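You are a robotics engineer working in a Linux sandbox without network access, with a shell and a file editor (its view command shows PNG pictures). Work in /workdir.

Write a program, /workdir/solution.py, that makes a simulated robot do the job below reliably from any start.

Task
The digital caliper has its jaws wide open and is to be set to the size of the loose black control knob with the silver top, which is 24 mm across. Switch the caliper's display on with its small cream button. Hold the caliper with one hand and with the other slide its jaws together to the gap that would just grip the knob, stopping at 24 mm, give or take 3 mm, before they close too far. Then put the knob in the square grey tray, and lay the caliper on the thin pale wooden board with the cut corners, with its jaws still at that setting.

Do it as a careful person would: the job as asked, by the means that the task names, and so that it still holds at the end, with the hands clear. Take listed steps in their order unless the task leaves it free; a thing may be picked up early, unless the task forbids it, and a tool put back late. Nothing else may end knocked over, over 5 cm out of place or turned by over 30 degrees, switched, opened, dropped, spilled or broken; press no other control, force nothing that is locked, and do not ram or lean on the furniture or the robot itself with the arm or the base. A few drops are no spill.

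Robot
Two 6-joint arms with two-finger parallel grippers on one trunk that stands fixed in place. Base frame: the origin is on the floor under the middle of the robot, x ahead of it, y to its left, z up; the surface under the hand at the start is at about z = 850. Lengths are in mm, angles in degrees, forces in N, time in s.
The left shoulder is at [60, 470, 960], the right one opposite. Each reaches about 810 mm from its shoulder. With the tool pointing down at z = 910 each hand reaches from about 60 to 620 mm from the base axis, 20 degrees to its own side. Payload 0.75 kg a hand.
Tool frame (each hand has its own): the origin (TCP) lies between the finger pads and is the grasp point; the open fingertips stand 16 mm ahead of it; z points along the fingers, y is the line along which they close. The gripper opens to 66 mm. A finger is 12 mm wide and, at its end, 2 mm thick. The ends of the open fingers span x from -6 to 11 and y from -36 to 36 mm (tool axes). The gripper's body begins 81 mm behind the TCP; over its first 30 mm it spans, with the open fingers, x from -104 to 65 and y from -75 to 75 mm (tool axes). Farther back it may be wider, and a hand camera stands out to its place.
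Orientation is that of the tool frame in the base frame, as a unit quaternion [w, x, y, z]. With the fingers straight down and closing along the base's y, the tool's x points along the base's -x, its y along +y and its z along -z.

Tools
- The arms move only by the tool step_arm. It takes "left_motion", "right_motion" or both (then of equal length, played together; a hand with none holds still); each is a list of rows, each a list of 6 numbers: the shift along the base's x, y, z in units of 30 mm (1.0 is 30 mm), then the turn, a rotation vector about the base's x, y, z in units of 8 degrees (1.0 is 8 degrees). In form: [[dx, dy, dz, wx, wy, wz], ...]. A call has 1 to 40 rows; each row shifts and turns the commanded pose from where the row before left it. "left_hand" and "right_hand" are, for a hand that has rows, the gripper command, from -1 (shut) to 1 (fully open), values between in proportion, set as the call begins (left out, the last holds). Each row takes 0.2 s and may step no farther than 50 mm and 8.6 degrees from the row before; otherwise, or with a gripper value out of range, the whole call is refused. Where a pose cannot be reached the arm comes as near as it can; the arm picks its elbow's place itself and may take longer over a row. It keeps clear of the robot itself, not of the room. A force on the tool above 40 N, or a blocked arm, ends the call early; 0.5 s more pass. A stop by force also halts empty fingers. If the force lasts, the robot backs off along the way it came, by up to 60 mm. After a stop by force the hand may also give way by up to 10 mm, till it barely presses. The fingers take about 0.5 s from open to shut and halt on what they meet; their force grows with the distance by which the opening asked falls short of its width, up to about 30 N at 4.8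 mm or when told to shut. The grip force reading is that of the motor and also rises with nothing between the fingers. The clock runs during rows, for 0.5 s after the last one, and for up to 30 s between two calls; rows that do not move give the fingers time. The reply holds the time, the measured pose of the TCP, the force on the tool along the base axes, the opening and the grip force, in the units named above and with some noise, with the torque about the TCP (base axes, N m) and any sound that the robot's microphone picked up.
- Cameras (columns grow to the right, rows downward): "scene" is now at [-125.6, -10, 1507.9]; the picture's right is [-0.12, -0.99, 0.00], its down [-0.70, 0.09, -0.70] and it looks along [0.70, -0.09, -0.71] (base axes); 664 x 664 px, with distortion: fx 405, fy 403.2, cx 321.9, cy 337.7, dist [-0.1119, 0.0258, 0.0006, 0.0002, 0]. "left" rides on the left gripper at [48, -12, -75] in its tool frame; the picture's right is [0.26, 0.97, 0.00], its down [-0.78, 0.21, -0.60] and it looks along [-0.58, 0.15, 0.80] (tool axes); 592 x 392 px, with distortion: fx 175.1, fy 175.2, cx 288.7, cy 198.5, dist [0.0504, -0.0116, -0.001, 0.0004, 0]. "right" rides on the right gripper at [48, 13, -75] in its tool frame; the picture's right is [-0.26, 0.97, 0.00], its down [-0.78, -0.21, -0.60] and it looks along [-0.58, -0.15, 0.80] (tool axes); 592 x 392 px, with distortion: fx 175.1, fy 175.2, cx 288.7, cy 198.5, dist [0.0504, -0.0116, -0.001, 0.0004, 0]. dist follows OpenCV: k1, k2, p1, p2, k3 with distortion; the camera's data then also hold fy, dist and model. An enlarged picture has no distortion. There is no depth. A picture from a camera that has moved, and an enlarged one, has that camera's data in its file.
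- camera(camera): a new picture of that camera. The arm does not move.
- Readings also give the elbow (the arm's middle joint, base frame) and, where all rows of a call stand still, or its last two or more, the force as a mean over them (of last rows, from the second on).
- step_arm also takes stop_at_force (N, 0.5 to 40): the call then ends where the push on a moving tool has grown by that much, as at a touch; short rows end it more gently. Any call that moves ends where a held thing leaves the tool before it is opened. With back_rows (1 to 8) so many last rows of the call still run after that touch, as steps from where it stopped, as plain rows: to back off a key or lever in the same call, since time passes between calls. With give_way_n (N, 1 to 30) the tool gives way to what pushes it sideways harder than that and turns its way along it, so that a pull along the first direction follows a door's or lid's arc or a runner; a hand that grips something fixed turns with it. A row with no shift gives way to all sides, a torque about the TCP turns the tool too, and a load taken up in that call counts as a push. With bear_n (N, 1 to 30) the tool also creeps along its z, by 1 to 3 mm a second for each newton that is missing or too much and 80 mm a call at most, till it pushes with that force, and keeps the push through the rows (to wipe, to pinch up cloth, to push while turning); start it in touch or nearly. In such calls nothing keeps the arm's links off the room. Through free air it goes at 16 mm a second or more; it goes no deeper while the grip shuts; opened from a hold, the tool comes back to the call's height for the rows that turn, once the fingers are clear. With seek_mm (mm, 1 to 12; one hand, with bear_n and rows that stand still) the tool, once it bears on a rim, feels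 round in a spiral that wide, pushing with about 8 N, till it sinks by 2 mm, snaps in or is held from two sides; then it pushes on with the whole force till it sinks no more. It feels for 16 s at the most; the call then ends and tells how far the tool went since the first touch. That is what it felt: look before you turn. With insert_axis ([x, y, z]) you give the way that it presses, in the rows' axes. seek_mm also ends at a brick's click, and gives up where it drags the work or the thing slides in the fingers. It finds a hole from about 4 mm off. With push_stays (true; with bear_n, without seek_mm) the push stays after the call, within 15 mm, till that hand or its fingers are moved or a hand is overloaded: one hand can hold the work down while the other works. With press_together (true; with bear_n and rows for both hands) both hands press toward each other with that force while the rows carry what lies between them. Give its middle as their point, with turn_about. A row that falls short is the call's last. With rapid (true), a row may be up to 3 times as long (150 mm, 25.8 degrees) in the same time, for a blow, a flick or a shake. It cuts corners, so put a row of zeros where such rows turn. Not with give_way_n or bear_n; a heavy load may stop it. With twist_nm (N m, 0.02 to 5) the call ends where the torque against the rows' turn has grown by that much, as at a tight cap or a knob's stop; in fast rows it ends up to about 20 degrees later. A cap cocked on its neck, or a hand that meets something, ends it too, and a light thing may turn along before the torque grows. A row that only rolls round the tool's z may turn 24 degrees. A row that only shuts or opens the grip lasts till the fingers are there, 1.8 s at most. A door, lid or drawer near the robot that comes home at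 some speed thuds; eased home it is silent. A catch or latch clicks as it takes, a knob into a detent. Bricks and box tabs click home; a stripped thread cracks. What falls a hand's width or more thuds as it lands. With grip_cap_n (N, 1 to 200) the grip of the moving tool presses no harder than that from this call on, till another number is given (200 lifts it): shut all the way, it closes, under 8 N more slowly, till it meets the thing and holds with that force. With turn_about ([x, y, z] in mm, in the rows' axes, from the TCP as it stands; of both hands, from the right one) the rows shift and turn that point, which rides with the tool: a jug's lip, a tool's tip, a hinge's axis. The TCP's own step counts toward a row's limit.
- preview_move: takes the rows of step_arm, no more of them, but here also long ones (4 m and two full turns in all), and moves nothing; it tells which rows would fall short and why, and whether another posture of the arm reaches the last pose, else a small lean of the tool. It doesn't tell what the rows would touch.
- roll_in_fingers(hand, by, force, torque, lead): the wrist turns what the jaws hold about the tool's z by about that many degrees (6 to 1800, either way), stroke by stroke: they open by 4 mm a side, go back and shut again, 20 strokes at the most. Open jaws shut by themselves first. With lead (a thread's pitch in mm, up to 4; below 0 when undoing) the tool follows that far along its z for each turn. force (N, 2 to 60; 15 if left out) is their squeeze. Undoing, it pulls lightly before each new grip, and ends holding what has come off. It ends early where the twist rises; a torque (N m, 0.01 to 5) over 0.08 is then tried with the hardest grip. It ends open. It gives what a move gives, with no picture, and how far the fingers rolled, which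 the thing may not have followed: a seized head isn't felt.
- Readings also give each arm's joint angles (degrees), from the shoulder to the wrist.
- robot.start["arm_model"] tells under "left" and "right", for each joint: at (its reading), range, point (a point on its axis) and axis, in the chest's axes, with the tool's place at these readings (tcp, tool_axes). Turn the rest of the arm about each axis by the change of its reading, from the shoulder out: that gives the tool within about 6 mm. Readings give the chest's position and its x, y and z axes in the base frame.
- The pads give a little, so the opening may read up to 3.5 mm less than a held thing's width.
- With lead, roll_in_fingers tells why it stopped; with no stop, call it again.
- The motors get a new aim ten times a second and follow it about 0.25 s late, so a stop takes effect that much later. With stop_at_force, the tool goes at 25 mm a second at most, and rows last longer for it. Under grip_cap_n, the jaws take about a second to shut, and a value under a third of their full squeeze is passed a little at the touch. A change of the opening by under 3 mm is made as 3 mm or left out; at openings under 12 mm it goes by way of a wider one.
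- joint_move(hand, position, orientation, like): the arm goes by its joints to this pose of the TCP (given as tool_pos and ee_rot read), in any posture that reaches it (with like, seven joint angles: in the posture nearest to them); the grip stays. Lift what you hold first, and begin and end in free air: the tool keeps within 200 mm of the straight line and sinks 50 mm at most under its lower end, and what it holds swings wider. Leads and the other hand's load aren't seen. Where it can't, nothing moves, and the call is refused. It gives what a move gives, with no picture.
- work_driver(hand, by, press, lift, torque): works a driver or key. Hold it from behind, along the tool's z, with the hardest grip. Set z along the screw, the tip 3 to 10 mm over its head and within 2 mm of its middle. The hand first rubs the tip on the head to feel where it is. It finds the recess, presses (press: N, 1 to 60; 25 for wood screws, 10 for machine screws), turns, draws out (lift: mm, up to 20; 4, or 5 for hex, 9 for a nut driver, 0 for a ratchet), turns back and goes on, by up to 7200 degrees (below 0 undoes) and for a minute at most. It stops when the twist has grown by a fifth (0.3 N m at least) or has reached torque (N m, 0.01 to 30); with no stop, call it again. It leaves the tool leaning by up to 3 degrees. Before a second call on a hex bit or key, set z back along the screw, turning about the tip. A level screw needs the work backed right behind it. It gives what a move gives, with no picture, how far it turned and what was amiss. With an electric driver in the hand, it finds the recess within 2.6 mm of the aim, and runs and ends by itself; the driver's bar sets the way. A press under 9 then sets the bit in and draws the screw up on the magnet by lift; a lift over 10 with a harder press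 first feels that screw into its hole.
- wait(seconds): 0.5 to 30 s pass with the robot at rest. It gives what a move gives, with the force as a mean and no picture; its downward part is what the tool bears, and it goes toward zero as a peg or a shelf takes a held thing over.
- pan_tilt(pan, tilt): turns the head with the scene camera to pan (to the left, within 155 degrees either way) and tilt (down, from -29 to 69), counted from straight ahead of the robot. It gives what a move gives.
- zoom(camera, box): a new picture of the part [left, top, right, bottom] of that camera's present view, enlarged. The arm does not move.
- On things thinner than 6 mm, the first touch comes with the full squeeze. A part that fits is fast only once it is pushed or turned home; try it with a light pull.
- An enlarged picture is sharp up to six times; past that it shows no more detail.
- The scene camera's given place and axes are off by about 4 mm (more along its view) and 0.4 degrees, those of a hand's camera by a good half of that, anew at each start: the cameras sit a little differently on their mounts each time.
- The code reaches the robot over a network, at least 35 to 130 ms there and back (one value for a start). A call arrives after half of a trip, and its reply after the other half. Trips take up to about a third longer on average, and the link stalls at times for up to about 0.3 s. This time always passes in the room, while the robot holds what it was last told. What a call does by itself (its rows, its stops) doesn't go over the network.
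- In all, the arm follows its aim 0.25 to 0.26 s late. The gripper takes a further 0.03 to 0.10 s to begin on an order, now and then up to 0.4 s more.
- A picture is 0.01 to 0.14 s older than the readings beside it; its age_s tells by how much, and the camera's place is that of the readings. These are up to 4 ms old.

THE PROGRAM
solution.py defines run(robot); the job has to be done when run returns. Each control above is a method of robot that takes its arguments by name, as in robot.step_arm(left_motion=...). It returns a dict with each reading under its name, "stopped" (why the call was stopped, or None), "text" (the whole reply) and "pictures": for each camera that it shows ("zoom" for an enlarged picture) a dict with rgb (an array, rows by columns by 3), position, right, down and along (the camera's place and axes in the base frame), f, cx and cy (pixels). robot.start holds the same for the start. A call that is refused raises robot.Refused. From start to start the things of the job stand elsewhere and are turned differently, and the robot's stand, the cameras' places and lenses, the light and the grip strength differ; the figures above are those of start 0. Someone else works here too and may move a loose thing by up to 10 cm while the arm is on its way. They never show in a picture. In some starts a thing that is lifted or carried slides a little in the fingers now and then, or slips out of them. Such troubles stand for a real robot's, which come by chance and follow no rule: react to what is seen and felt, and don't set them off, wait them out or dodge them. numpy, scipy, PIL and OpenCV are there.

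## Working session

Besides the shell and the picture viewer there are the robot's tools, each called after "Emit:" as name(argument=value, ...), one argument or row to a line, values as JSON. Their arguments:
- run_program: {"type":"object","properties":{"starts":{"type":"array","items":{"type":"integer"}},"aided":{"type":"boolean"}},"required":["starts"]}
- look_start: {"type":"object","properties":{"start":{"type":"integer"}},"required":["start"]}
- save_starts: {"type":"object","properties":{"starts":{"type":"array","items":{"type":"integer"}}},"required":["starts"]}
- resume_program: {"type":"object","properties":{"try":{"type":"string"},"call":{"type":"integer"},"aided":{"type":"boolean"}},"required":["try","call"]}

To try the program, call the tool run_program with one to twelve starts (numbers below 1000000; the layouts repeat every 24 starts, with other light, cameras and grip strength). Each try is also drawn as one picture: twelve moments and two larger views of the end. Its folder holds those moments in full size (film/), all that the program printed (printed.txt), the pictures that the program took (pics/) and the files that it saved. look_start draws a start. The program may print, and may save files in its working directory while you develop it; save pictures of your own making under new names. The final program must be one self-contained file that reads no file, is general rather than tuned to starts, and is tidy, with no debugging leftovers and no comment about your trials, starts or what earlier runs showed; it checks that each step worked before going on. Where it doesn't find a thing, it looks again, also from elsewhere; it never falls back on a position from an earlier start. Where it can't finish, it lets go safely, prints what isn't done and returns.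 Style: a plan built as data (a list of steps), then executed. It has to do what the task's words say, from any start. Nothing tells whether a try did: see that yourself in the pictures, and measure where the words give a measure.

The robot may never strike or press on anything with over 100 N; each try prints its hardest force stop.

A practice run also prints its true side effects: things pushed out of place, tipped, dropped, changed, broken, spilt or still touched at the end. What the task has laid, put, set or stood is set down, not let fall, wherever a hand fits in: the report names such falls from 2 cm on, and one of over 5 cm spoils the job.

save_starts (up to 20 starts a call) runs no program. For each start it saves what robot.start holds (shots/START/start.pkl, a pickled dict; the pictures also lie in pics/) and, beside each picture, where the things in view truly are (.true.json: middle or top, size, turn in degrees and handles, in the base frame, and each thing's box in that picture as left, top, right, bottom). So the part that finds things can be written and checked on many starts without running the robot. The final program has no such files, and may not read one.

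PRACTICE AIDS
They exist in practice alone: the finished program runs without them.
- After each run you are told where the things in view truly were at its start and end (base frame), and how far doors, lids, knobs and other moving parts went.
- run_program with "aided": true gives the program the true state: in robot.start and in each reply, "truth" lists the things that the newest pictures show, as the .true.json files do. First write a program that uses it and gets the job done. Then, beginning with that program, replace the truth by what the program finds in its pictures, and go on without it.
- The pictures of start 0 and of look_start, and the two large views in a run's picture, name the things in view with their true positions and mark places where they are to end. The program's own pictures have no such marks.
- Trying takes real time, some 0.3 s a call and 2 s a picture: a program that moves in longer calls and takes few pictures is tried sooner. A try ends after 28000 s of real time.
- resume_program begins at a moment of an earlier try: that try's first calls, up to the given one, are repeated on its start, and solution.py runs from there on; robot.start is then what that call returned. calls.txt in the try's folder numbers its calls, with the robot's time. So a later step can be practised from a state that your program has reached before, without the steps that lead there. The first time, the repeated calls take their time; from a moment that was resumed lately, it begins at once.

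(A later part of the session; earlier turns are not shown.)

```bash
cd /workdir; for s in 4 10 5 11; do echo == $s; sed -n '/tray shift/,/touched/p' runs/013_start$s/trace.txt | cut -c1-120; done; echo; sed -n '/Next: switch/,/touched/p' runs/013_start7/trace.txt | tail -12 | cut -c1-120;  sed -n '/Next: lay/,/touched/p' runs/013_start5/trace.txt | tail -15 | cut -c1-120
```

```text
== 4
    tray shift (0, 0, 0)
 [96] left move [547.0, 193.0, 890.0] hd 112 err [-0.3, 0.8, -0.4] [0.1, -0.2, -0.2] F [2.0, -1.0, 6.0] w 19.5
 [97]   sink [-0.2, 1.4, 10.9] F [-2.0, 1.0, 5.0] 19.5
 [98]   sink [-0.2, 1.2, 9.7] F [-2.0, 2.0, 4.0] 19.5
 [99]   sink [0.3, 1.1, 8.5] F [-4.0, 2.0, 4.0] 19.5
 [100]   sink [0.6, 0.7, 8.4] F [-11.0, 6.0, 6.0] 19.5
 [101]   sink [1.3, -0.4, 8.4] F [-2.0, 2.0, 8.0] 19.5
 [102]   sink [1.8, -1.2, 8.3] F [9.0, -3.0, 12.0] 19.5
 [102] left touched err [1.8, -1.2, 8.3] [-0.2, -0.6, 0.2] F [9.0, -3.0, 12.0]
== 10
    tray shift (0, -3, 0)
 [105] left move [482.0, 245.0, 889.0] hd 120 err [1.6, 0.3, 0.9] [-0.1, -0.1, -0.0] F [2.0, -0.0, 6.0] w 18.5
 [106]   sink [0.7, 0.0, 12.0] F [4.0, -1.0, 5.0] 18.5
 [107]   sink [0.1, 0.0, 10.2] F [2.0, -0.0, 4.0] 18.5
 [108]   sink [0.1, 0.0, 9.3] F [3.0, -0.0, 5.0] 18.5
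 [109]   sink [0.2, -0.3, 7.6] F [2.0, -2.0, 6.0] 18.5
 [110]   sink [0.4, -0.5, 6.5] F [4.0, -3.0, 6.0] 18.5
 [111]   sink [0.5, -0.7, 6.0] F [9.0, -2.0, 11.0] 18.5
 [111] left touched err [0.5, -0.7, 6.0] [-0.2, -0.3, -0.2] F [9.0, -2.0, 11.0]
== 5
    tray shift (0, 0, 0)
 [106] left move [466.0, 248.0, 890.0] hd 145 err [-1.2, -0.0, 1.2] [0.2, 0.2, -0.0] F [1.0, 1.0, 6.0] w 19.8
 [107]   sink [-1.0, -0.1, 11.9] F [-0.0, 0.0, 6.0] 19.8
 [108]   sink [-0.9, -0.4, 11.0] F [-2.0, 2.0, 6.0] 19.8
 [109]   sink [-0.6, -0.5, 9.0] F [-2.0, 0.0, 6.0] 19.8
 [110]   sink [-0.3, -0.5, 7.5] F [-2.0, -0.0, 6.0] 19.8
 [111]   sink [0.6, -0.8, 5.5] F [-1.0, -0.0, 6.0] 19.8
 [112]   sink [1.1, -0.9, 5.4] F [1.0, -2.0, 8.0] 19.8
 [113]   sink [1.7, -0.9, 5.6] F [6.0, -4.0, 10.0] 19.8
 [113] left touched err [1.7, -0.9, 5.6] [-0.0, -0.3, -0.4] F [6.0, -4.0, 10.0]
== 11
    tray shift (0, 0, 0)
 [143] left move [549.0, 189.0, 889.0] hd 143 err [1.7, -0.7, -0.6] [-0.1, 0.1, -0.1] F [1.0, -2.0, 5.0] w 18.7
 [144]   sink [0.9, -0.5, 9.6] F [5.0, -4.0, 5.0] 18.7
 [145]   sink [0.5, -0.2, 8.4] F [-1.0, 0.0, 5.0] 18.7
 [146]   sink [0.7, -0.3, 8.1] F [1.0, -1.0, 5.0] 18.7
 [147]   sink [-0.2, 0.3, 4.8] F [4.0, -4.0, 5.0] 18.7
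 [148]   sink [0.3, 0.4, 4.4] F [13.0, -7.0, 10.0] 18.7
 [149]   sink [0.5, 0.2, 4.4] F [9.0, -4.0, 9.0] 18.7
 [149] left touched err [0.5, 0.2, 4.4] [-0.2, 0.0, 0.0] F [9.0, -4.0, 9.0]

 [11] right look shift [-3.0, 2.7, 0.8]
    sight caliper moved [1.7, -0.6, -0.6] tilt [-0.1, 1.6] yaw -103.5 z 0.0 gap 70.8 110 0.92
 [12] right move [403.0, -17.0, 888.0] hd -127 err [1.1, -1.9, -0.7] [-0.4, -0.1, 0.1] F [3.0, 4.0, 5.0] w 0.0
 [13]   sink [1.2, -2.0, 5.3] F [-2.0, -2.0, 4.0] 0.0
 [14]   sink [1.3, -1.4, 2.2] F [1.0, 1.0, 4.0] 0.0
 [15]   sink [1.2, -1.4, 1.9] F [-2.0, -4.0, 3.0] 0.0
 [16]   sink [0.7, -0.2, 0.9] F [1.0, -0.0, 5.0] 0.0
 [17]   sink [0.5, 0.0, 0.3] F [-3.0, -6.0, 4.0] 0.0
 [18]   sink [0.7, 0.6, -0.1] F [-2.0, -4.0, 6.0] 0.0
 [19]   sink [0.9, 2.0, -0.5] F [10.0, 10.0, 10.0] 0.0
 [20]   sink [0.9, 2.2, -0.6] F [13.0, 15.0, 12.0] 0.0
 [20] right touched err [0.9, 2.2, -0.6] [0.5, -0.6, 0.1] F [13.0, 15.0, 12.0]
 [139] right move [349.0, -212.0, 909.0] hd -107 err [0.4, -1.7, -0.1] [-0.3, -0.4, -0.1] F [10.0, 10.0, -5.0] w 28.1
 [140] right move [349.0, -212.0, 892.0] hd -107 err [-2.1, -2.7, -1.8] [-0.4, -0.1, -0.4] F [2.0, -0.0, 6.0] w 28.1
 [141]   sink [-2.1, -2.4, 6.7] F [-5.0, -3.0, 4.0] 28.1
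 [142]   sink [-2.3, -1.7, 3.8] F [-10.0, -8.0, 3.0] 28.1
 [143]   sink [-1.0, -0.1, 1.6] F [-9.0, -6.0, 3.0] 28.1
 [144]   sink [-0.2, 0.2, -0.3] F [-9.0, -8.0, 4.0] 28.1
 [145]   sink [0.1, 0.6, -0.4] F [-8.0, -4.0, 3.0] 28.1
 [146]   sink [0.9, 1.3, -0.7] F [-4.0, -4.0, 5.0] 28.1
 [147]   sink [1.4, 1.6, -0.8] F [-1.0, -3.0, 6.0] 28.1
 [148]   sink [2.1, 1.3, -1.2] F [2.0, 1.0, 6.0] 28.1
 [149]   sink [1.1, 0.5, -2.7] F [3.0, -0.0, 5.0] 28.1
 [150]   sink [1.6, 0.7, -2.8] F [6.0, 1.0, 8.0] 28.1
 [151]   sink [1.5, 0.8, -3.0] F [9.0, 3.0, 8.0] 28.1
 [152]   sink [1.5, 0.8, -3.1] F [7.0, 1.0, 9.0] 28.1
 [152] right touched err [1.5, 0.8, -3.1] [0.3, -0.3, -0.7] F [7.0, 1.0, 9.0]
```

```bash
cd /workdir; ls; wc -l src/*.py dev/*; cat dev/build.sh; cat src/a_geometry.py src/b_vision.py
```

```text
dev
pics
runs
shots
solution.py
src
start0
   96 src/a_geometry.py
  217 src/b_vision.py
  180 src/c_things.py
  237 src/d_arms.py
   86 src/e_survey.py
  298 src/f_steps.py
  100 dev/ba.py
   53 dev/bafinger.py
   49 dev/base.py
    2 dev/build.sh
   21 dev/exp_fric.py
   25 dev/exp_nudge.py
   32 dev/fric.py
   36 dev/lib.py
   14 dev/mont.py
    3 dev/sum.sh
   12 dev/t_b.py
   33 dev/t_board.py
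   22 dev/t_cal.py
   15 dev/t_gap.py
   29 dev/t_plan.py
   16 dev/t_scene.py
   65 dev/trace.py
   21 dev/util.py
 1662 total
#!/bin/sh
cd /workdir; cat src/*.py $1 > solution.py; python3 -m py_compile solution.py; rm -rf __pycache__
"""Switch a digital caliper on, set it to the size of a knob, and put both away.

The head camera finds the things on the bench. Each hand then fits a model of the thing to
its own camera's picture, which tells where its fingertips truly are, and closes in on that.
Lengths are in mm and angles in degrees; a pose is a 4 x 4 matrix in the base frame.
"""
from dataclasses import dataclass, replace
from functools import cache, cached_property, partial
from itertools import dropwhile, pairwise, product
from typing import Callable

import cv2
import numpy as np
from scipy.spatial.transform import Rotation

BENCH_Z = 850.0
TARGET_GAP = 24.0


class Retry(Exception):
    """A step did not come off and is to be begun again."""


# ---------------------------------------------------------------- geometry

def make_pose(position=(0, 0, 0), turn=(0, 0, 0)):
    """The pose at a position, turned by a rotation vector."""
    pose = np.eye(4)
    pose[:3, :3] = cv2.Rodrigues(np.radians(np.asarray(turn, float)))[0]
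    pose[:3, 3] = position
    return pose


def flat_pose(xy, yaw, height=0.0):
    """The pose of a thing that lies level at a height over the bench."""
    return make_pose((xy[0], xy[1], BENCH_Z + height), (0, 0, yaw))


def raised(pose, height):
    return make_pose((0, 0, height)) @ pose


def carried(pose, points):
    """Points of a frame, in the frame that its pose is given in."""
    return np.asarray(points, float) @ pose[:3, :3].T + pose[:3, 3]


def twist(start, goal):
    """The shift and the rotation vector that take one pose to another."""
    turn = Rotation.from_matrix(goal[:3, :3] @ start[:3, :3].T).as_rotvec(degrees=True)
    return np.r_[goal[:3, 3] - start[:3, 3], turn]


def distance(pose, other):
    return float(np.linalg.norm(pose[:3, 3] - other[:3, 3]))


def bearing(vector):
    return float(np.degrees(np.arctan2(vector[1], vector[0])))


def yaw_of(pose):
    return bearing(pose[:2, 0])


def levelled(pose, height=0.0):
    return flat_pose(pose[:2, 3], yaw_of(pose), height)


def wrapped(angle):
    return (angle + 180.0) % 360.0 - 180.0


def ramp(value, low, high):
    return np.clip((value - low) / (high - low), 0.0, 1.0)


def box(x0, x1, y0, y1):
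    return np.array([(x0, y0), (x1, y0), (x1, y1), (x0, y1)], float)


def disc(x, y, radius, corners=16):
    angles = np.arange(corners) * 2 * np.pi / corners
    return np.c_[x + radius * np.cos(angles), y + radius * np.sin(angles)]


def at_height(outline, height):
    return np.c_[outline, np.full(len(outline), height)]


def depth_inside(outline, pose, point):
    """How far a point lies within the outline of a thing at a pose; below 0 if outside."""
    x, y, _ = carried(np.linalg.inv(pose), point)
    return cv2.pointPolygonTest(np.float32(outline), (x, y), True)


# ---------------------------------------------------------------- pictures

class View:
    """A picture with its camera."""

    def __init__(self, picture, camera, shift=(0, 0, 0)):
        self.picture, self.camera, self.shift = picture, camera, shift
        self.rgb = picture["rgb"].astype(np.float32)
        self.position = np.asarray(picture["position"], float)
        self.axes = np.array([picture["right"], picture["down"], picture["along"]], float)
        self.focal = np.array([picture["f"], picture.get("fy", picture["f"])])
        self.middle = np.array([picture["cx"], picture["cy"]])
        self.distortion = picture.get("dist", np.zeros(5))
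        self.size = np.array(self.rgb.shape[1::-1])

    @property
    def eye(self):
        return self.position + self.shift

    def enlarged(self, robot, point, radius):
        """A new picture of the part of this view that lies within radius of a point."""
        half = self.focal[0] * radius / np.linalg.norm(point - self.eye)
        half = np.minimum(max(half, self.size[0] / 12) * self.size / self.size[0], self.size / 2)
        middle = np.clip(self.project(point), half, self.size - half)
        box_ = [int(edge) for edge in (*(middle - half), *(middle + half))]
        return View(robot.zoom(camera=self.camera, box=box_)["pictures"]["zoom"],
                    self.camera, self.shift)

    def project(self, points):
        """The pixels of points; those out of the lens's field fall far outside the picture."""
        local = (np.asarray(points, float) - self.eye) @ self.axes.T
        depth = np.maximum(local[..., 2], 1.0)
        x, y = local[..., 0] / depth, local[..., 1] / depth
        k1, k2, p1, p2, _ = self.distortion
        r2 = np.minimum(x * x + y * y, 4.5)
        gain = 1 + k1 * r2 + k2 * r2 * r2
        bent = np.stack([x * gain + 2 * p1 * x * y + p2 * (r2 + 2 * x * x),
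                         y * gain + p1 * (r2 + 2 * y * y) + 2 * p2 * x * y], -1)
        return self.middle + self.focal * bent

    def shows(self, pixels, border=2):
        return np.all((pixels > border) & (pixels < self.size - 1 - border), axis=-1)

    def sample(self, layer, pixels):
        """A layer's values at a table of pixels, 0 outside the picture."""
        pixels = np.clip(pixels, -1e4, 1e4).astype(np.float32)
        return cv2.remap(self.layers[layer], pixels[..., 0], pixels[..., 1], cv2.INTER_LINEAR)

    @cached_property
    def layers(self):
        """Brightness and kinds of surface, all judged against the bench's wood."""
        rgb = cv2.GaussianBlur(self.rgb, (0, 0), 0.6)
        light = rgb @ np.float32([0.4, 0.4, 0.2])
        warmth = np.log((rgb[..., 0] + 10) / (rgb[..., 2] + 10))
        bench = (warmth > 0.25) & (light > np.percentile(light, 60))
        if bench.sum() < 100:
            bench = light >= np.percentile(light, 90)
        light = light / max(np.median(light[bench]), 1.0)
        warm = ramp(warmth - np.median(warmth[bench]), -0.42, -0.22)
        tone = np.log(light + 0.05)
        redness = np.log((rgb[..., 0] + 10) / (rgb[..., 1] + 10))
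        layers = {"light": light, "tone": tone, "tone_squared": tone ** 2,
                  "wood": warm * ramp(light, 0.28, 0.42),
                  "grey": (1 - warm) * ramp(light, 0.36, 0.56),
                  "redness": np.clip(redness - np.median(redness[bench]), -0.06, 0.06)}
        return {name: layer.astype(np.float32) for name, layer in layers.items()}


@dataclass
class Pattern:
    """How a thing looks from above: solids (part, outline, bottom, top) in painting order,
    and a rating made from the means of a view's layers over those parts."""
    name: str
    height: float
    grain: float
    rate: Callable
    enough: float
    yaws: np.ndarray
    solids: list


def paint(pattern, yaw, lean, step):
    """Masks of the pattern's parts, as seen from a camera that stands off by lean per mm up."""
    size = int(max(np.hypot(*outline.T).max() + np.hypot(*lean) * abs(pattern.height - bottom)
                   for _, outline, bottom, _ in pattern.solids) / step) + 2
    turn = make_pose(turn=(0, 0, yaw))[:2, :2]
    masks = {}
    for name, outline, bottom, top in pattern.solids:
        corners = np.vstack([outline @ turn.T + lean * (pattern.height - z)
                             for z in (bottom, top)])
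        fine = np.zeros((8 * size + 4,) * 2, np.uint8)
        hull = cv2.convexHull(np.round((corners / step + size) * 4 + 1.5).astype(np.int32))
        cv2.fillConvexPoly(fine, hull, 1)
        cover = cv2.resize(fine.astype(np.float32), None, fx=0.25, fy=0.25,
                           interpolation=cv2.INTER_AREA)
        for other in masks:
            masks[other] *= 1 - cover
        masks[name] = masks.get(name, 0) + cover
    return {name: mask / max(mask.sum(), 1e-6) for name, mask in masks.items()}


def uncovered(view, solids, pixels):
    """1 for the pixels that no solid hides, else 0; the solids are given by their corners."""
    mask = np.ones(view.size[::-1], np.float32)
    for corners in solids:
        cv2.fillConvexPoly(mask, cv2.convexHull(np.int32(view.project(corners).round())), 0)
    return cv2.remap(mask, np.float32(pixels), None, cv2.INTER_NEAREST, borderValue=1)


def search(view, pattern, centre, reach, step, hidden=(), yaws=None, count=1):
    """The best places of a pattern within reach of centre, each as (rating, xy, yaw).
    What lies behind the hidden solids doesn't count."""
    z = BENCH_Z + pattern.height
    lean = (view.eye[:2] - centre) / (view.eye[2] - z)
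    rim = int(max(np.hypot(*solid[1].T).max() for solid in pattern.solids) / step) + 2
    nx, ny = (np.broadcast_to(reach, 2) / step).astype(int) + rim
    x, y = np.meshgrid(centre[0] + step * np.arange(-nx, nx + 1),
                       centre[1] + step * np.arange(-ny, ny + 1))
    pixels = view.project(np.dstack([x, y, np.full_like(x, z)]))
    shown = uncovered(view, hidden, pixels)
    plan = {name: view.sample(name, pixels) * shown for name in view.layers} | {"shown": shown}
    yaws = pattern.yaws if yaws is None else yaws
    inner = np.s_[rim:-rim, rim:-rim]
    best, best_yaw = np.zeros(x[inner].shape), np.zeros(x[inner].shape)
    for yaw in yaws:
        masks = paint(pattern, yaw, lean, step)
        total = cache(lambda part, layer: cv2.filter2D(plan[layer], -1, masks[part])[inner])
        rating = pattern.rate(
            lambda part, layer: total(part, layer) / np.maximum(total(part, "shown"), 0.2))
        best_yaw[rating > best] = yaw
        best = np.maximum(best, rating)
    places = []
    for _ in range(count):
        at = np.unravel_index(best.argmax(), best.shape)
        xy = np.array([x[inner][at], y[inner][at]])
        places.append((float(best[at]), xy, float(best_yaw[at])))
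        best[np.hypot(x[inner] - xy[0], y[inner] - xy[1]) < rim * step] = 0
    return places


@dataclass
class Fit:
    """A model's pose as a camera sees it, and how well the picture bears that out."""
    pose: np.ndarray
    gap: float = 0.0
    matched: int = 0
    support: float = 0.0

    def place(self, grip):
        """The pose of a hand whose grip is given in the frame of the part that slides."""
        return self.pose @ make_pose((self.gap, 0, 0)) @ grip

    def with_gap(self, gap):
        """This fit at another gap, the part that slides staying where it is."""
        return replace(self, pose=self.pose @ make_pose((self.gap - gap, 0, 0)), gap=gap)


@dataclass
class Model:
    """The edges of a thing. outline(eye, gap) gives their visible points, their tangents,
    and how far each moves along x with the gap."""
    name: str
    outline: Callable


def match_edges(view, points, tangents, reach):
    """For each point of an edge the nearest step from dark on its left to bright on its right:
    the point's pixel, the edge's normal, the step's distance along it, a weight, and whether
    the point lies in the open, that is in the picture and not behind something black."""
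    pixels = view.project(points)
    along = view.project(points + 0.1 * tangents) - pixels
    normals = along[:, ::-1] * (-1, 1) / (np.linalg.norm(along, axis=1, keepdims=True) + 1e-9)
    offsets = np.arange(-reach - 1, reach + 1.1, 0.5)
    probes = pixels[:, None] + offsets[:, None] * normals[:, None]
    light = view.sample("light", probes)
    slope = np.gradient(light, 0.5, axis=1) * view.shows(probes)
    peak = (slope * np.exp(-0.5 * (offsets / reach) ** 2))[:, 1:-1].argmax(axis=1) + 1
    before, top, after = (slope[np.arange(len(peak)), peak + k] for k in (-1, 0, 1))
    vertex = 0.5 * (before - after) / np.minimum(before - 2 * top + after, -1e-9)
    weights = ramp(top, 0.02, 0.06) * (top >= before) * (top >= after)
    in_the_open = view.shows(pixels) & (light[:, np.abs(offsets) <= 3].max(axis=1) > 0.35)
    return pixels, normals, offsets[peak] + 0.5 * np.clip(vertex, -1, 1), weights, in_the_open


def fit_edges(view, model, guess, pivot, spread, reaches):
    """Shift and turn a model from a guess until its edges lie on those of the picture.

    spread is the doubt in (shift, turn about pivot, gap) before the fit, and reaches are the
    distances in pixels at which edges are sought, from coarse to fine."""
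    to_pivot, from_pivot = make_pose(pivot), make_pose(-np.asarray(pivot, float))
    stiffness = np.diag(1.0 / np.repeat(spread, (3, 3, 1)) ** 2)

    def posed(change):
        return guess.pose @ to_pivot @ make_pose(change[:3], change[3:6]) @ from_pivot

    change = np.zeros(7)
    for reach in np.repeat(reaches, 2):
        now = posed(change)
        eye = carried(np.linalg.inv(now), view.eye)
        points, tangents, slides = model.outline(eye, guess.gap + change[6])
        pixels, normals, offsets, weights, in_the_open = match_edges(
            view, carried(now, points), tangents @ now[:3, :3].T, reach)
        columns = []
        for nudge in 0.01 * np.eye(7):
            moved = carried(posed(change + nudge), points + np.outer(slides, (nudge[6], 0, 0)))
            columns.append(((view.project(moved) - pixels) * normals).sum(axis=1) / 0.01)
        jacobian, update, scale = np.array(columns).T, np.zeros(7), reach / 4
        for _ in range(5):
            misses = offsets - jacobian @ update
            trust = weights / (1 + (misses / scale) ** 2) ** 2 / (2 * scale) ** 2
            normal = jacobian.T @ (jacobian * trust[:, None]) + stiffness
            update = np.linalg.solve(normal, jacobian.T @ (trust * offsets) - stiffness @ change)
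        change += update
    matched = int(((weights > 0.3) & (np.abs(misses) < 0.4 * reaches[-1]) & in_the_open).sum())
    return Fit(posed(change), guess.gap + change[6], matched, matched / max(in_the_open.sum(), 1))
```

```bash
cd /workdir; cat src/c_things.py src/e_survey.py
```

```text
# ---------------------------------------------------------------- the things

# The caliper's frame: the origin lies under the middle of the beam at the fixed jaw's face,
# x runs to the tail and the jaws point along -y. The slider's frame lies the gap further on.
FIXED_JAW = np.array([(0, 12), (-8, 22), (-10, -8), (-4, -47), (0, -47), (0, -11)], float)
MOVING_JAW = np.array([(0, -17), (0, -47), (4, -47), (15.5, -17)], float)
SCALE = box(1.9, 212.8, -6.6, 6.6)
TAIL_CAP = box(214.4, 220.6, -8.8, 8.8)
CASE = box(1.5, 62.5, -14, 14)
DISPLAY = box(7.8, 43.8, -6, 8)
BEAM_TOP, CASE_TOP = 3.8, 13.0
CREAM_BUTTON = np.array([33.8, -10.2, 14.0])
CALIPER_MIDDLE = np.array([105.0, -12.5, 0.0])
CALIPER_BALANCE = np.array([75.0, -3.0, 0.0])
CALIPER_OUTLINE = np.array([(-8, 22), (-10, -8), (-4, -47), (75, -47), (221, -9), (221, 9)], float)

BOARD_HALF = np.array([(76, 0), (75, 6), (55, 41), (50, 47), (42, 49.5), (-62, 45.5),
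                       (-71, 41), (-75, 33)])
BOARD_OUTLINE = np.vstack([BOARD_HALF, BOARD_HALF[::-1] * (1, -1)])
BOARD_TOP, KNOB_TOP, TRAY_TOP, TRAY_FLOOR = 8.0, 14.0, 25.0, 4.0
TRAY_RIM = box(-56, 56, -51, 51)
KNOB_FOOT = disc(0, 0, 12)


def brighter(mean, part, other, full):
    """How clearly one part is brighter than another, from 0 to nearly 1."""
    return np.tanh(np.maximum(mean(part, "tone") - mean(other, "tone"), 0) / full)


def rate_slider(mean):
    return (brighter(mean, "display", "case", 0.6) * brighter(mean, "around", "case", 0.8)
            * brighter(mean, "around", "jaw", 0.6) * mean("around", "wood")
            * mean("scale", "grey") * mean("display", "grey"))


def rate_knob(mean):
    return (brighter(mean, "top", "body", 0.6) * brighter(mean, "around", "body", 0.7)
            * mean("top", "grey"))


def rate_tray(mean):
    return (mean("around", "wood") * (1 - mean("inside", "wood")) ** 2
            * ramp(mean("inside", "light"), 0.25, 0.4))


def rate_board(mean):
    unevenness = mean("face", "tone_squared") - mean("face", "tone") ** 2
    paleness = mean("around", "redness") - mean("face", "redness")
    return (brighter(mean, "face", "figure", 0.08) * brighter(mean, "face", "side", 0.4)
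            * ramp(paleness, -0.02, 0.05) * ramp(unevenness, 0.025, 0.003)
            * mean("face", "wood") ** 4 * mean("figure", "wood") ** 4)


SLIDER = Pattern("caliper", CASE_TOP, 2.5, rate_slider, 0.25, np.arange(0, 360, 8), [
    ("around", box(-14, 78, -54, 22), 0, 0),
    ("beam", box(-14, 78, -8, 8), 0, BEAM_TOP),
    ("scale", box(-14, 78, -6, 6), BEAM_TOP, BEAM_TOP),
    ("jaw", MOVING_JAW, 0, BEAM_TOP),
    ("case", CASE, 0, CASE_TOP),
    ("display", DISPLAY, CASE_TOP, CASE_TOP)])
KNOB = Pattern("knob", KNOB_TOP, 1.5, rate_knob, 0.35, np.zeros(1), [
    ("around", disc(0, 0, 19), 0, KNOB_TOP),
    ("body", KNOB_FOOT, 0, 3),
    ("body", disc(0, 0, 9.5), 0, KNOB_TOP),
    ("top", disc(0, 0, 6.7), KNOB_TOP, KNOB_TOP)])
TRAY = Pattern("tray", TRAY_TOP, 4.0, rate_tray, 0.65, np.arange(0, 180, 10), [
    ("around", TRAY_RIM * 1.2, 0, TRAY_TOP),
    ("wall", TRAY_RIM, 0, TRAY_TOP),
    ("inside", TRAY_RIM, TRAY_TOP, TRAY_TOP)])
BOARD = Pattern("board", BOARD_TOP, 3.0, rate_board, 0.25, np.arange(0, 360, 6), [
    ("around", BOARD_OUTLINE * (1.2, 1.3), 0, BOARD_TOP),
    ("side", BOARD_OUTLINE, 0, BOARD_TOP),
    ("face", BOARD_OUTLINE * 0.98, BOARD_TOP, BOARD_TOP),
    ("figure", disc(0, -3, 23) * (1.5, 1), BOARD_TOP, BOARD_TOP)])


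def edge_table(chain, top, bottom=None, slides=0, closed=False, spacing=2.5):
    """Rows (x, y, tangent x, tangent y, top, bottom, slides) along an anticlockwise outline:
    that of a black solid, or with no bottom that of a bright patch on black."""
    chain = np.asarray(chain, float)
    if bottom is None:
        chain, bottom = chain[::-1], top
    rows = []
    for start, end in zip(chain, np.roll(chain, -1, axis=0) if closed else chain[1:]):
        length = np.linalg.norm(end - start)
        count = max(1, int(length / spacing))
        rows += [(*(start + (end - start) * (k + 0.5) / count), *((end - start) / length),
                  top, bottom, slides) for k in range(count)]
    return np.array(rows)


def outline_from(table, eye, gap):
    """The table's edges as seen from eye: a wall that faces the eye ends at its foot."""
    xy = table[:, :2] + np.outer(table[:, 6], (gap, 0))
    faces_eye = ((eye[:2] - xy) * table[:, [3, 2]] * (1, -1)).sum(axis=1) > 0
    points = np.c_[xy, np.where(faces_eye, table[:, 5], table[:, 4])]
    return points, np.c_[table[:, 2:4], np.zeros(len(table))], table[:, 6]


CALIPER_EDGES = np.vstack([
    edge_table(SCALE, BEAM_TOP, closed=True),
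    edge_table([(4, -7.8), (210, -7.8)], BEAM_TOP, 0, spacing=5),
    edge_table([(210, 7.8), (4, 7.8)], BEAM_TOP, 0, spacing=5),
    edge_table(FIXED_JAW, 3.4, 0),
    edge_table(TAIL_CAP, 5.5, 0),
    edge_table(MOVING_JAW, 3.4, 0, slides=1),
    edge_table(DISPLAY, CASE_TOP, slides=1, closed=True, spacing=2),
    edge_table(disc(*CREAM_BUTTON[:2], 3.15, 12), 13.7, slides=1, closed=True)])
KNOB_EDGES = np.vstack([
    edge_table(disc(0, 0, 6.8, 32), KNOB_TOP, closed=True),
    edge_table(disc(0, 0, 11.9, 32), 2.5, 0, closed=True)])


def passes_through(points, eye, low, high):
    """Whether the sight line from each point to the eye runs through a box."""
    sight = eye - points + 1e-9
    near, far = np.sort([(low - points) / sight, (high - points) / sight], axis=0)
    return np.maximum(near.max(axis=1), 0) < far.min(axis=1)


def caliper_outline(eye, gap):
    points, tangents, slides = outline_from(CALIPER_EDGES, eye, gap)
    seen = ~passes_through(points, eye, (gap, -15, -1), (gap + 64, 15, CASE_TOP - 0.5))
    return points[seen], tangents[seen], slides[seen]


def knob_outline(eye, gap):
    points, tangents, slides = outline_from(KNOB_EDGES, eye, gap)
    seen = ~passes_through(points, eye, (-8, -8, 0), (8, 8, KNOB_TOP - 0.5))
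    return points[seen], tangents[seen], slides[seen]


CALIPER_MODEL = Model("caliper", caliper_outline)
KNOB_MODEL = Model("knob", knob_outline)


def finger_model(width):
    """The model of both fingertips' outlines in the tool frame, at an opening."""
    outline = np.array([(14.15, 12.5, -10), (8.7, 1.9, 16), (8.7, 0, 16), (-1, 0, 16),
                        (-6, 0, -10)]) + (0, width / 2, 0)
    points, tangents = [], []
    for side, (corner, count) in product((1, -1), ((0, 14), (2, 6), (3, 14))):
        start, end = outline[corner:corner + 2] * (1, side, 1)
        points += list(np.linspace(start, end, count + 2)[1:-1])
        tangents += [side * (end - start) / np.linalg.norm(end - start)] * count
    edges = np.array(points), np.array(tangents), np.zeros(len(points))
    return Model("fingers", lambda eye, gap: edges)


def gauge(view, caliper, gaps):
    """Of several gaps the one at which the edges across the caliper's beam show best."""
    def evidence(fit):
        eye = carried(np.linalg.inv(fit.pose), view.eye)
        points, tangents, slides = caliper_outline(eye, fit.gap)
        across = (slides == 0) & (np.abs(tangents[:, 0]) < 0.7)
        _, _, offsets, weights, _ = match_edges(view, carried(fit.pose, points[across]),
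                                                tangents[across] @ fit.pose[:3, :3].T, 3)
        return np.sum(weights / (1 + (offsets / 1.5) ** 2))

    return max((caliper.with_gap(gap) for gap in gaps), key=evidence)


def display_contrast(view, caliper):
    """How much darker than its ground the figures on the caliper's display are, from 0 to 1."""
    x, y = np.meshgrid(np.arange(10, 42, 0.5), np.arange(-4, 6.1, 0.5))
    points = np.dstack([x + caliper.gap, y, np.full_like(x, CASE_TOP)])
    light = view.sample("light", view.project(carried(caliper.pose, points)))
    return 1 - np.percentile(light, 10) / np.percentile(light, 90)


def caliper_solids(caliper, rim):
    """The corners of the caliper's convex parts in the base frame, each widened by a rim."""
    parts = ((FIXED_JAW, BEAM_TOP), (box(0, 221, -9, 9), BEAM_TOP),
             (MOVING_JAW + (caliper.gap, 0), BEAM_TOP),
             (box(0, 63, -20, 14) + (caliper.gap, 0), CASE_TOP))
    widened = [((outline[:, None] + disc(0, 0, rim, 8)).reshape(-1, 2), top)
               for outline, top in parts]
    return [carried(caliper.pose, np.vstack([at_height(outline, 0), at_height(outline, top)]))
            for outline, top in widened]


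# ---------------------------------------------------------------- finding the things

SEARCH_WINDOWS = [np.array((430.0, y)) for y in (-330, -30, 270)]
SEARCH_REACH = (270, 150)


class Survey:
    """Where the things lie while both hands stand back; each is sought when first asked for."""

    def __init__(self, robot, hands):
        self.robot, self.hands = robot, hands
        self.overview = View(robot.camera(camera="scene")["pictures"]["scene"], "scene")

    def find_in(self, view, pattern, hidden):
        """An enlarged view of a pattern and its pose, or None if this view doesn't show it."""
        view = view.without(hidden)
        places = [place for centre in SEARCH_WINDOWS for place in
                  search(view, pattern, centre, SEARCH_REACH, pattern.grain, count=2)]
        for _, xy, _ in sorted(places, key=lambda place: -place[0])[:4]:
            close = view.enlarged(self.robot, np.r_[xy, BENCH_Z], 190).without(hidden)
            rating, xy, yaw = search(close, pattern, xy, 25, 0.6 * pattern.grain)[0]
            if rating > pattern.enough:
                _, xy, yaw = search(close, pattern, xy, 6, 0.5 * pattern.grain,
                                    yaws=yaw + np.arange(-6, 7, 2))[0]
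                return close, flat_pose(xy, yaw)
        return None

    def find(self, pattern, hidden=()):
        """Seek a pattern with the head's camera, and failing that with each hand's."""
        found = self.find_in(self.overview, pattern, hidden)
        for hand in self.hands:
            if found is None:
                hand.move(hand.lookout)
                found = self.find_in(hand.look(), pattern, hidden)
                hand.stand_back()
        if found is None:
            raise Retry(f"the {pattern.name} is nowhere to be seen")
        return found

    @cached_property
    def caliper_sighting(self):
        view, slider = self.find(SLIDER)
        fit = fit_edges(view, CALIPER_MODEL, Fit(slider).with_gap(45), (75, 0, 5),
                        (4, 2, 0.01), (8, 5, 3, 2))
        fit = fit_edges(view, CALIPER_MODEL, gauge(view, fit, np.arange(0, 150, 0.5)),
                        CALIPER_MIDDLE, (4, 2, 2), (4, 3, 2))
        if fit.support < 0.5:
            raise Retry("the caliper's outline is unclear")
        return view, fit

    @property
    def caliper(self):
        fit = self.caliper_sighting[1]
        return replace(fit, pose=levelled(fit.pose, fit.pose[2, 3] - BENCH_Z))

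    @property
    def caliper_parts(self):
        return caliper_solids(self.caliper_sighting[1], rim=6)

    @cached_property
    def tray(self):
        return self.find(TRAY)[1]

    @cached_property
    def knob(self):
        return self.find(KNOB, self.caliper_parts)[1]

    @cached_property
    def board(self):
        return self.find(BOARD, self.caliper_parts)[1]

    def display_is_on(self):
        return display_contrast(*self.caliper_sighting) > 0.25

    def jaws_are_set(self):
        return -2.2 < self.caliper.gap - TARGET_GAP < 2.6

    def knob_is_in_tray(self):
        return depth_inside(TRAY_RIM, self.tray, self.knob[:3, 3]) > 8

    def caliper_is_on_board(self):
        points = carried(self.caliper.pose, [CALIPER_MIDDLE, CALIPER_BALANCE])
        return (min(depth_inside(BOARD_OUTLINE, self.board, point) for point in points) > 15
                and np.linalg.norm(points[0, :2] - self.board[:2, 3]) < 32)
```

```bash
cd /workdir; cat src/d_arms.py
```

```text
# ---------------------------------------------------------------- arms and hands

JOINTS = [0, 1, 3, 4, 5, 6]
ROW_UNITS = np.repeat((30.0, 8.0), 3)
STILL_ROW = [0.0] * 6
SINK_STEP = 1.5
FULL_OPENING = 66.0
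FINGER_PAD = np.array([3.8, 0.0, 10.0])
FINGER_EDGE = np.array([8.7, 0.0, 16.0])


def hand_pose(xy, height, heading, lean, aligned=FINGER_PAD):
    """A hand that points down, with its camera toward heading and leaning that way. The tool
    point aligned stands over xy, and the lowest edge of the fingertips is at height."""
    pose = (make_pose(turn=(0, 0, heading)) @ make_pose(turn=(180, 0, 0))
            @ make_pose(turn=(0, -lean, 0)))
    pose[:3, 3] = np.r_[xy - carried(pose, aligned)[:2], height - carried(pose, FINGER_EDGE)[2]]
    return pose


class Arm:
    """The kinematics of one arm."""

    def __init__(self, model, chest):
        self.points = np.array(model["point"])[JOINTS] + chest
        self.axes = np.array(model["axis"])[JOINTS]
        self.first_angles = np.array(model["at"])[JOINTS]
        self.shoulder = self.points[1]
        self.tool = make_pose(np.add(model["tcp"], chest),
                              Rotation.from_matrix(np.transpose(model["tool_axes"]))
                              .as_rotvec(degrees=True))
        self.low, self.high = np.array(model["range"])[JOINTS].T
        self.low[[2, 4]] = 15, 5  # neither the elbow nor the wrist may come straight

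    def forward(self, angles):
        """The tool's pose, and its twist for one degree of each joint."""
        pose, points, axes = np.eye(4), [], []
        for point, axis, turn in zip(self.points, self.axes, angles - self.first_angles):
            points.append(carried(pose, point))
            axes.append(pose[:3, :3] @ axis)
            pose = pose @ make_pose(point, axis * turn) @ make_pose(-point)
        pose = pose @ self.tool
        return pose, np.c_[np.radians(np.cross(axes, pose[:3, 3] - points)), axes].T

    def inverse(self, pose, angles):
        """The joint angles for a pose, sought from nearby ones; None if there are none."""
        for _ in range(12):
            reached, jacobian = self.forward(angles)
            change = np.linalg.lstsq(jacobian, twist(reached, pose), rcond=None)[0]
            angles = angles + np.clip(change, -20, 20)
            if np.abs(change).max() < 0.2:
                return angles
        return None

    def play(self, pose):
        """The lead that overcomes each joint's friction; the shoulder's grows with its load."""
        reach = np.linalg.norm(pose[:2, 3] - self.shoulder[:2])
        return np.array([0.11, 0.55 + reach / 850, 0.35, 0.12, 0.2, 0.15])

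    def glide(self, start, goal, step):
        """Poses along a straight line. They turn the way round that the wrist can roll."""
        toward = [bearing(self.shoulder - pose[:3, 3]) for pose in (start, goal)]
        swing = (wrapped(yaw_of(goal) - toward[1]) - wrapped(yaw_of(start) - toward[0])
                 + wrapped(toward[1] - toward[0]))
        tilt = twist(start, make_pose(turn=(0, 0, -swing)) @ goal)[3:]
        count = int(max(distance(start, goal), 3.5 * np.hypot(swing, np.linalg.norm(tilt))) / step)
        poses = []
        for share in np.linspace(0, 1, count + 2)[1:]:
            pose = make_pose(turn=(0, 0, share * swing)) @ make_pose(turn=share * tilt) @ start
            pose[:3, 3] = (1 - share) * start[:3, 3] + share * goal[:3, 3]
            poses.append(pose)
        return poses

    def route(self, angles, stops, step, margin=0.0):
        """Joint angles along straight lines through stops; None if they near their limits."""
        route = [angles]
        for start, goal in pairwise([self.forward(angles)[0], *stops]):
            for pose in self.glide(start, goal, step):
                angles = self.inverse(pose, angles)
                if angles is None or min(*(angles - self.low), *(self.high - angles)) < margin:
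                    return None
                route.append(angles)
        return np.array(route)


class Hand:
    """One arm with its gripper and camera. The joints are soft and have friction, so each is
    aimed ahead of its goal by its play and by a bias that is learnt from the readings."""

    def __init__(self, robot, readings, side):
        self.robot, self.readings, self.side = robot, readings, side
        self.arm = Arm(readings["arm_model"][side], readings["chest position"])
        self.rest = hand_pose((300, 0.94 * self.arm.shoulder[1]), BENCH_Z + 195, 180, 0)
        self.lookout = hand_pose((400, 0.3 * self.arm.shoulder[1]), BENCH_Z + 170, 180, -10)
        self.aim = self.pose
        self.bias = np.zeros(6)
        self.camera_shift = np.zeros(3)
        self.gripped_at = None

    def reading(self, name):
        return self.readings[f"{self.side}_{name}"]

    @property
    def pose(self):
        turn = Rotation.from_quat(np.roll(self.reading("ee_rot"), -1))
        return make_pose(self.reading("tool_pos"), turn.as_rotvec(degrees=True))

    @property
    def angles(self):
        angles = np.array(self.reading("joint angles"))[JOINTS]
        exact = self.arm.inverse(self.pose, angles)
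        return angles if exact is None else exact

    def can_reach(self, *stops):
        return self.arm.route(self.angles, stops, step=80, margin=15) is not None

    def halt(self, reason):
        """After a stop the robot aims at the pose that the tool has got to."""
        self.aim, self.bias = self.pose, np.zeros(6)
        raise Retry(reason)

    def send(self, rows, **options):
        try:
            self.readings.update(self.robot.step_arm(**{f"{self.side}_motion": rows}, **options))
        except self.robot.Refused as refusal:
            raise Retry(str(refusal)) from refusal
        if self.readings["stopped"]:
            self.halt(self.readings["stopped"])

    def follow(self, aims):
        rows = []
        for start, goal in pairwise([self.aim, *aims]):
            row = twist(start, goal) / ROW_UNITS
            parts = int(max(np.linalg.norm(row[:3]) / 1.5, np.linalg.norm(row[3:]))) + 1
            rows += [(row / parts).tolist()] * parts
        for first in range(0, len(rows), 38):
            self.send(rows[first:first + 38] + [STILL_ROW] * 2)
        self.aim = aims[-1]

    def nudge(self, shift):
        """Go on a little in the direction of the last move."""
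        self.follow([make_pose(shift) @ self.aim])

    def move(self, goal, step=22.0):
        """Go along a straight line, by step in each row."""
        start = self.pose
        route = self.arm.route(self.angles, [goal], step)
        if route is None:
            raise Retry(f"the {self.side} hand cannot get there")
        ways = np.sign(np.diff(route, axis=0)) * (np.ptp(route, axis=0) > 0.08)
        plays = np.linspace(self.arm.play(start), self.arm.play(goal), len(route))
        aimed = route + self.bias + plays * np.vstack([ways[0], ways])
        self.follow([self.arm.forward(angles)[0] for angles in aimed])
        if distance(self.pose, goal) > 45:
            self.halt(f"the {self.side} hand fell short")
        self.learn_bias(aimed[-1], twist(start, self.pose))

    def learn_bias(self, aimed, motion):
        """A joint that went trails its aim by its whole play, one that stayed by less."""
        angles, play = self.angles, self.arm.play(self.pose)
        lead = aimed - angles
        went = np.linalg.lstsq(self.arm.forward(angles)[1], motion, rcond=None)[0]
        self.bias = np.where(np.abs(went) > 0.2, lead - play * np.sign(went),
                             np.clip(self.bias, lead - play, lead + play))

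    def travel(self, goal):
        """Go slowly and in short legs, which keeps the tool close to its line."""
        for stop in self.arm.glide(self.pose, goal, 90):
            self.move(stop, step=12)

    def sink(self, goal):
        """Aim a little lower, and sideways toward the upright line through a goal."""
        self.nudge((*0.7 * twist(self.pose, goal)[:2], -SINK_STEP))

    def come_down(self, goal):
        """Go down to a pose, the last of the way in small steps that don't swing about it."""
        self.move(raised(goal, min(self.pose[2, 3] - goal[2, 3] - 4, 6)), step=6)
        for _ in range(12):
            if self.pose[2, 3] < goal[2, 3] + SINK_STEP / 2:
                return
            self.sink(goal)

    def touch_down(self, goal, push, doubt):
        """Go down to a pose whose height is in doubt, until the tool bears on something."""
        self.move(raised(goal, min(self.pose[2, 3] - goal[2, 3] - 4, doubt + 3)), step=6)
        top, free_force = self.pose[2, 3], self.reading("force")[2]
        for depth in np.arange(SINK_STEP, top - goal[2, 3] + doubt + push + 8, SINK_STEP):
            self.sink(goal)
            lag, borne = self.pose[2, 3] - top + depth, self.reading("force")[2] - free_force
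            if lag > push or (lag > 0.5 and borne > push):
                return
        raise Retry(f"the {self.side} hand felt nothing under it")

    def open_to(self, width):
        self.send([STILL_ROW], **{f"{self.side}_hand": 2 * width / FULL_OPENING - 1})

    def grip(self, width):
        self.open_to(0)
        self.gripped_at = self.pose
        if abs(self.reading("width") - width) > 5:
            raise Retry(f"the {self.side} hand missed its grip")

    def let_go(self):
        self.open_to(min(max(self.reading("width"), 20) + 18, FULL_OPENING))
        self.gripped_at = None
        self.move(raised(self.pose, 35), step=8)

    def put_back(self):
        """Let go of what the hand has gripped; if it is in the air, where it was taken."""
        origin = self.gripped_at
        if self.reading("width") > 8 and self.pose[2, 3] > origin[2, 3] + 12:
            self.gripped_at = self.pose
            self.travel(raised(origin, self.pose[2, 3] - origin[2, 3]))
            self.touch_down(origin, push=3.5, doubt=8)
        self.let_go()

    def stand_back(self):
        if distance(self.pose, self.rest) > 45:
            if self.pose[2, 3] < BENCH_Z + 80:
                self.move(raised(self.pose, 50))
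            self.move(self.rest, step=30)
        if self.reading("width") < FULL_OPENING - 3:
            self.open_to(FULL_OPENING)

    def look(self):
        """A picture, with the camera's place set right by where it shows the fingers."""
        view = View(self.robot.camera(camera=self.side)["pictures"][self.side], self.side)
        pose, width = self.pose, self.reading("width")
        if width > FULL_OPENING - 3:
            fingers = fit_edges(view, finger_model(width), Fit(pose), FINGER_EDGE,
                                (3, 0.1, 0.01), (14, 10, 6, 4, 2))
            if fingers.matched >= 30:
                self.camera_shift = carried(np.linalg.inv(fingers.pose), pose[:3, 3])
        view.shift = pose[:3, :3] @ self.camera_shift
        return view
```

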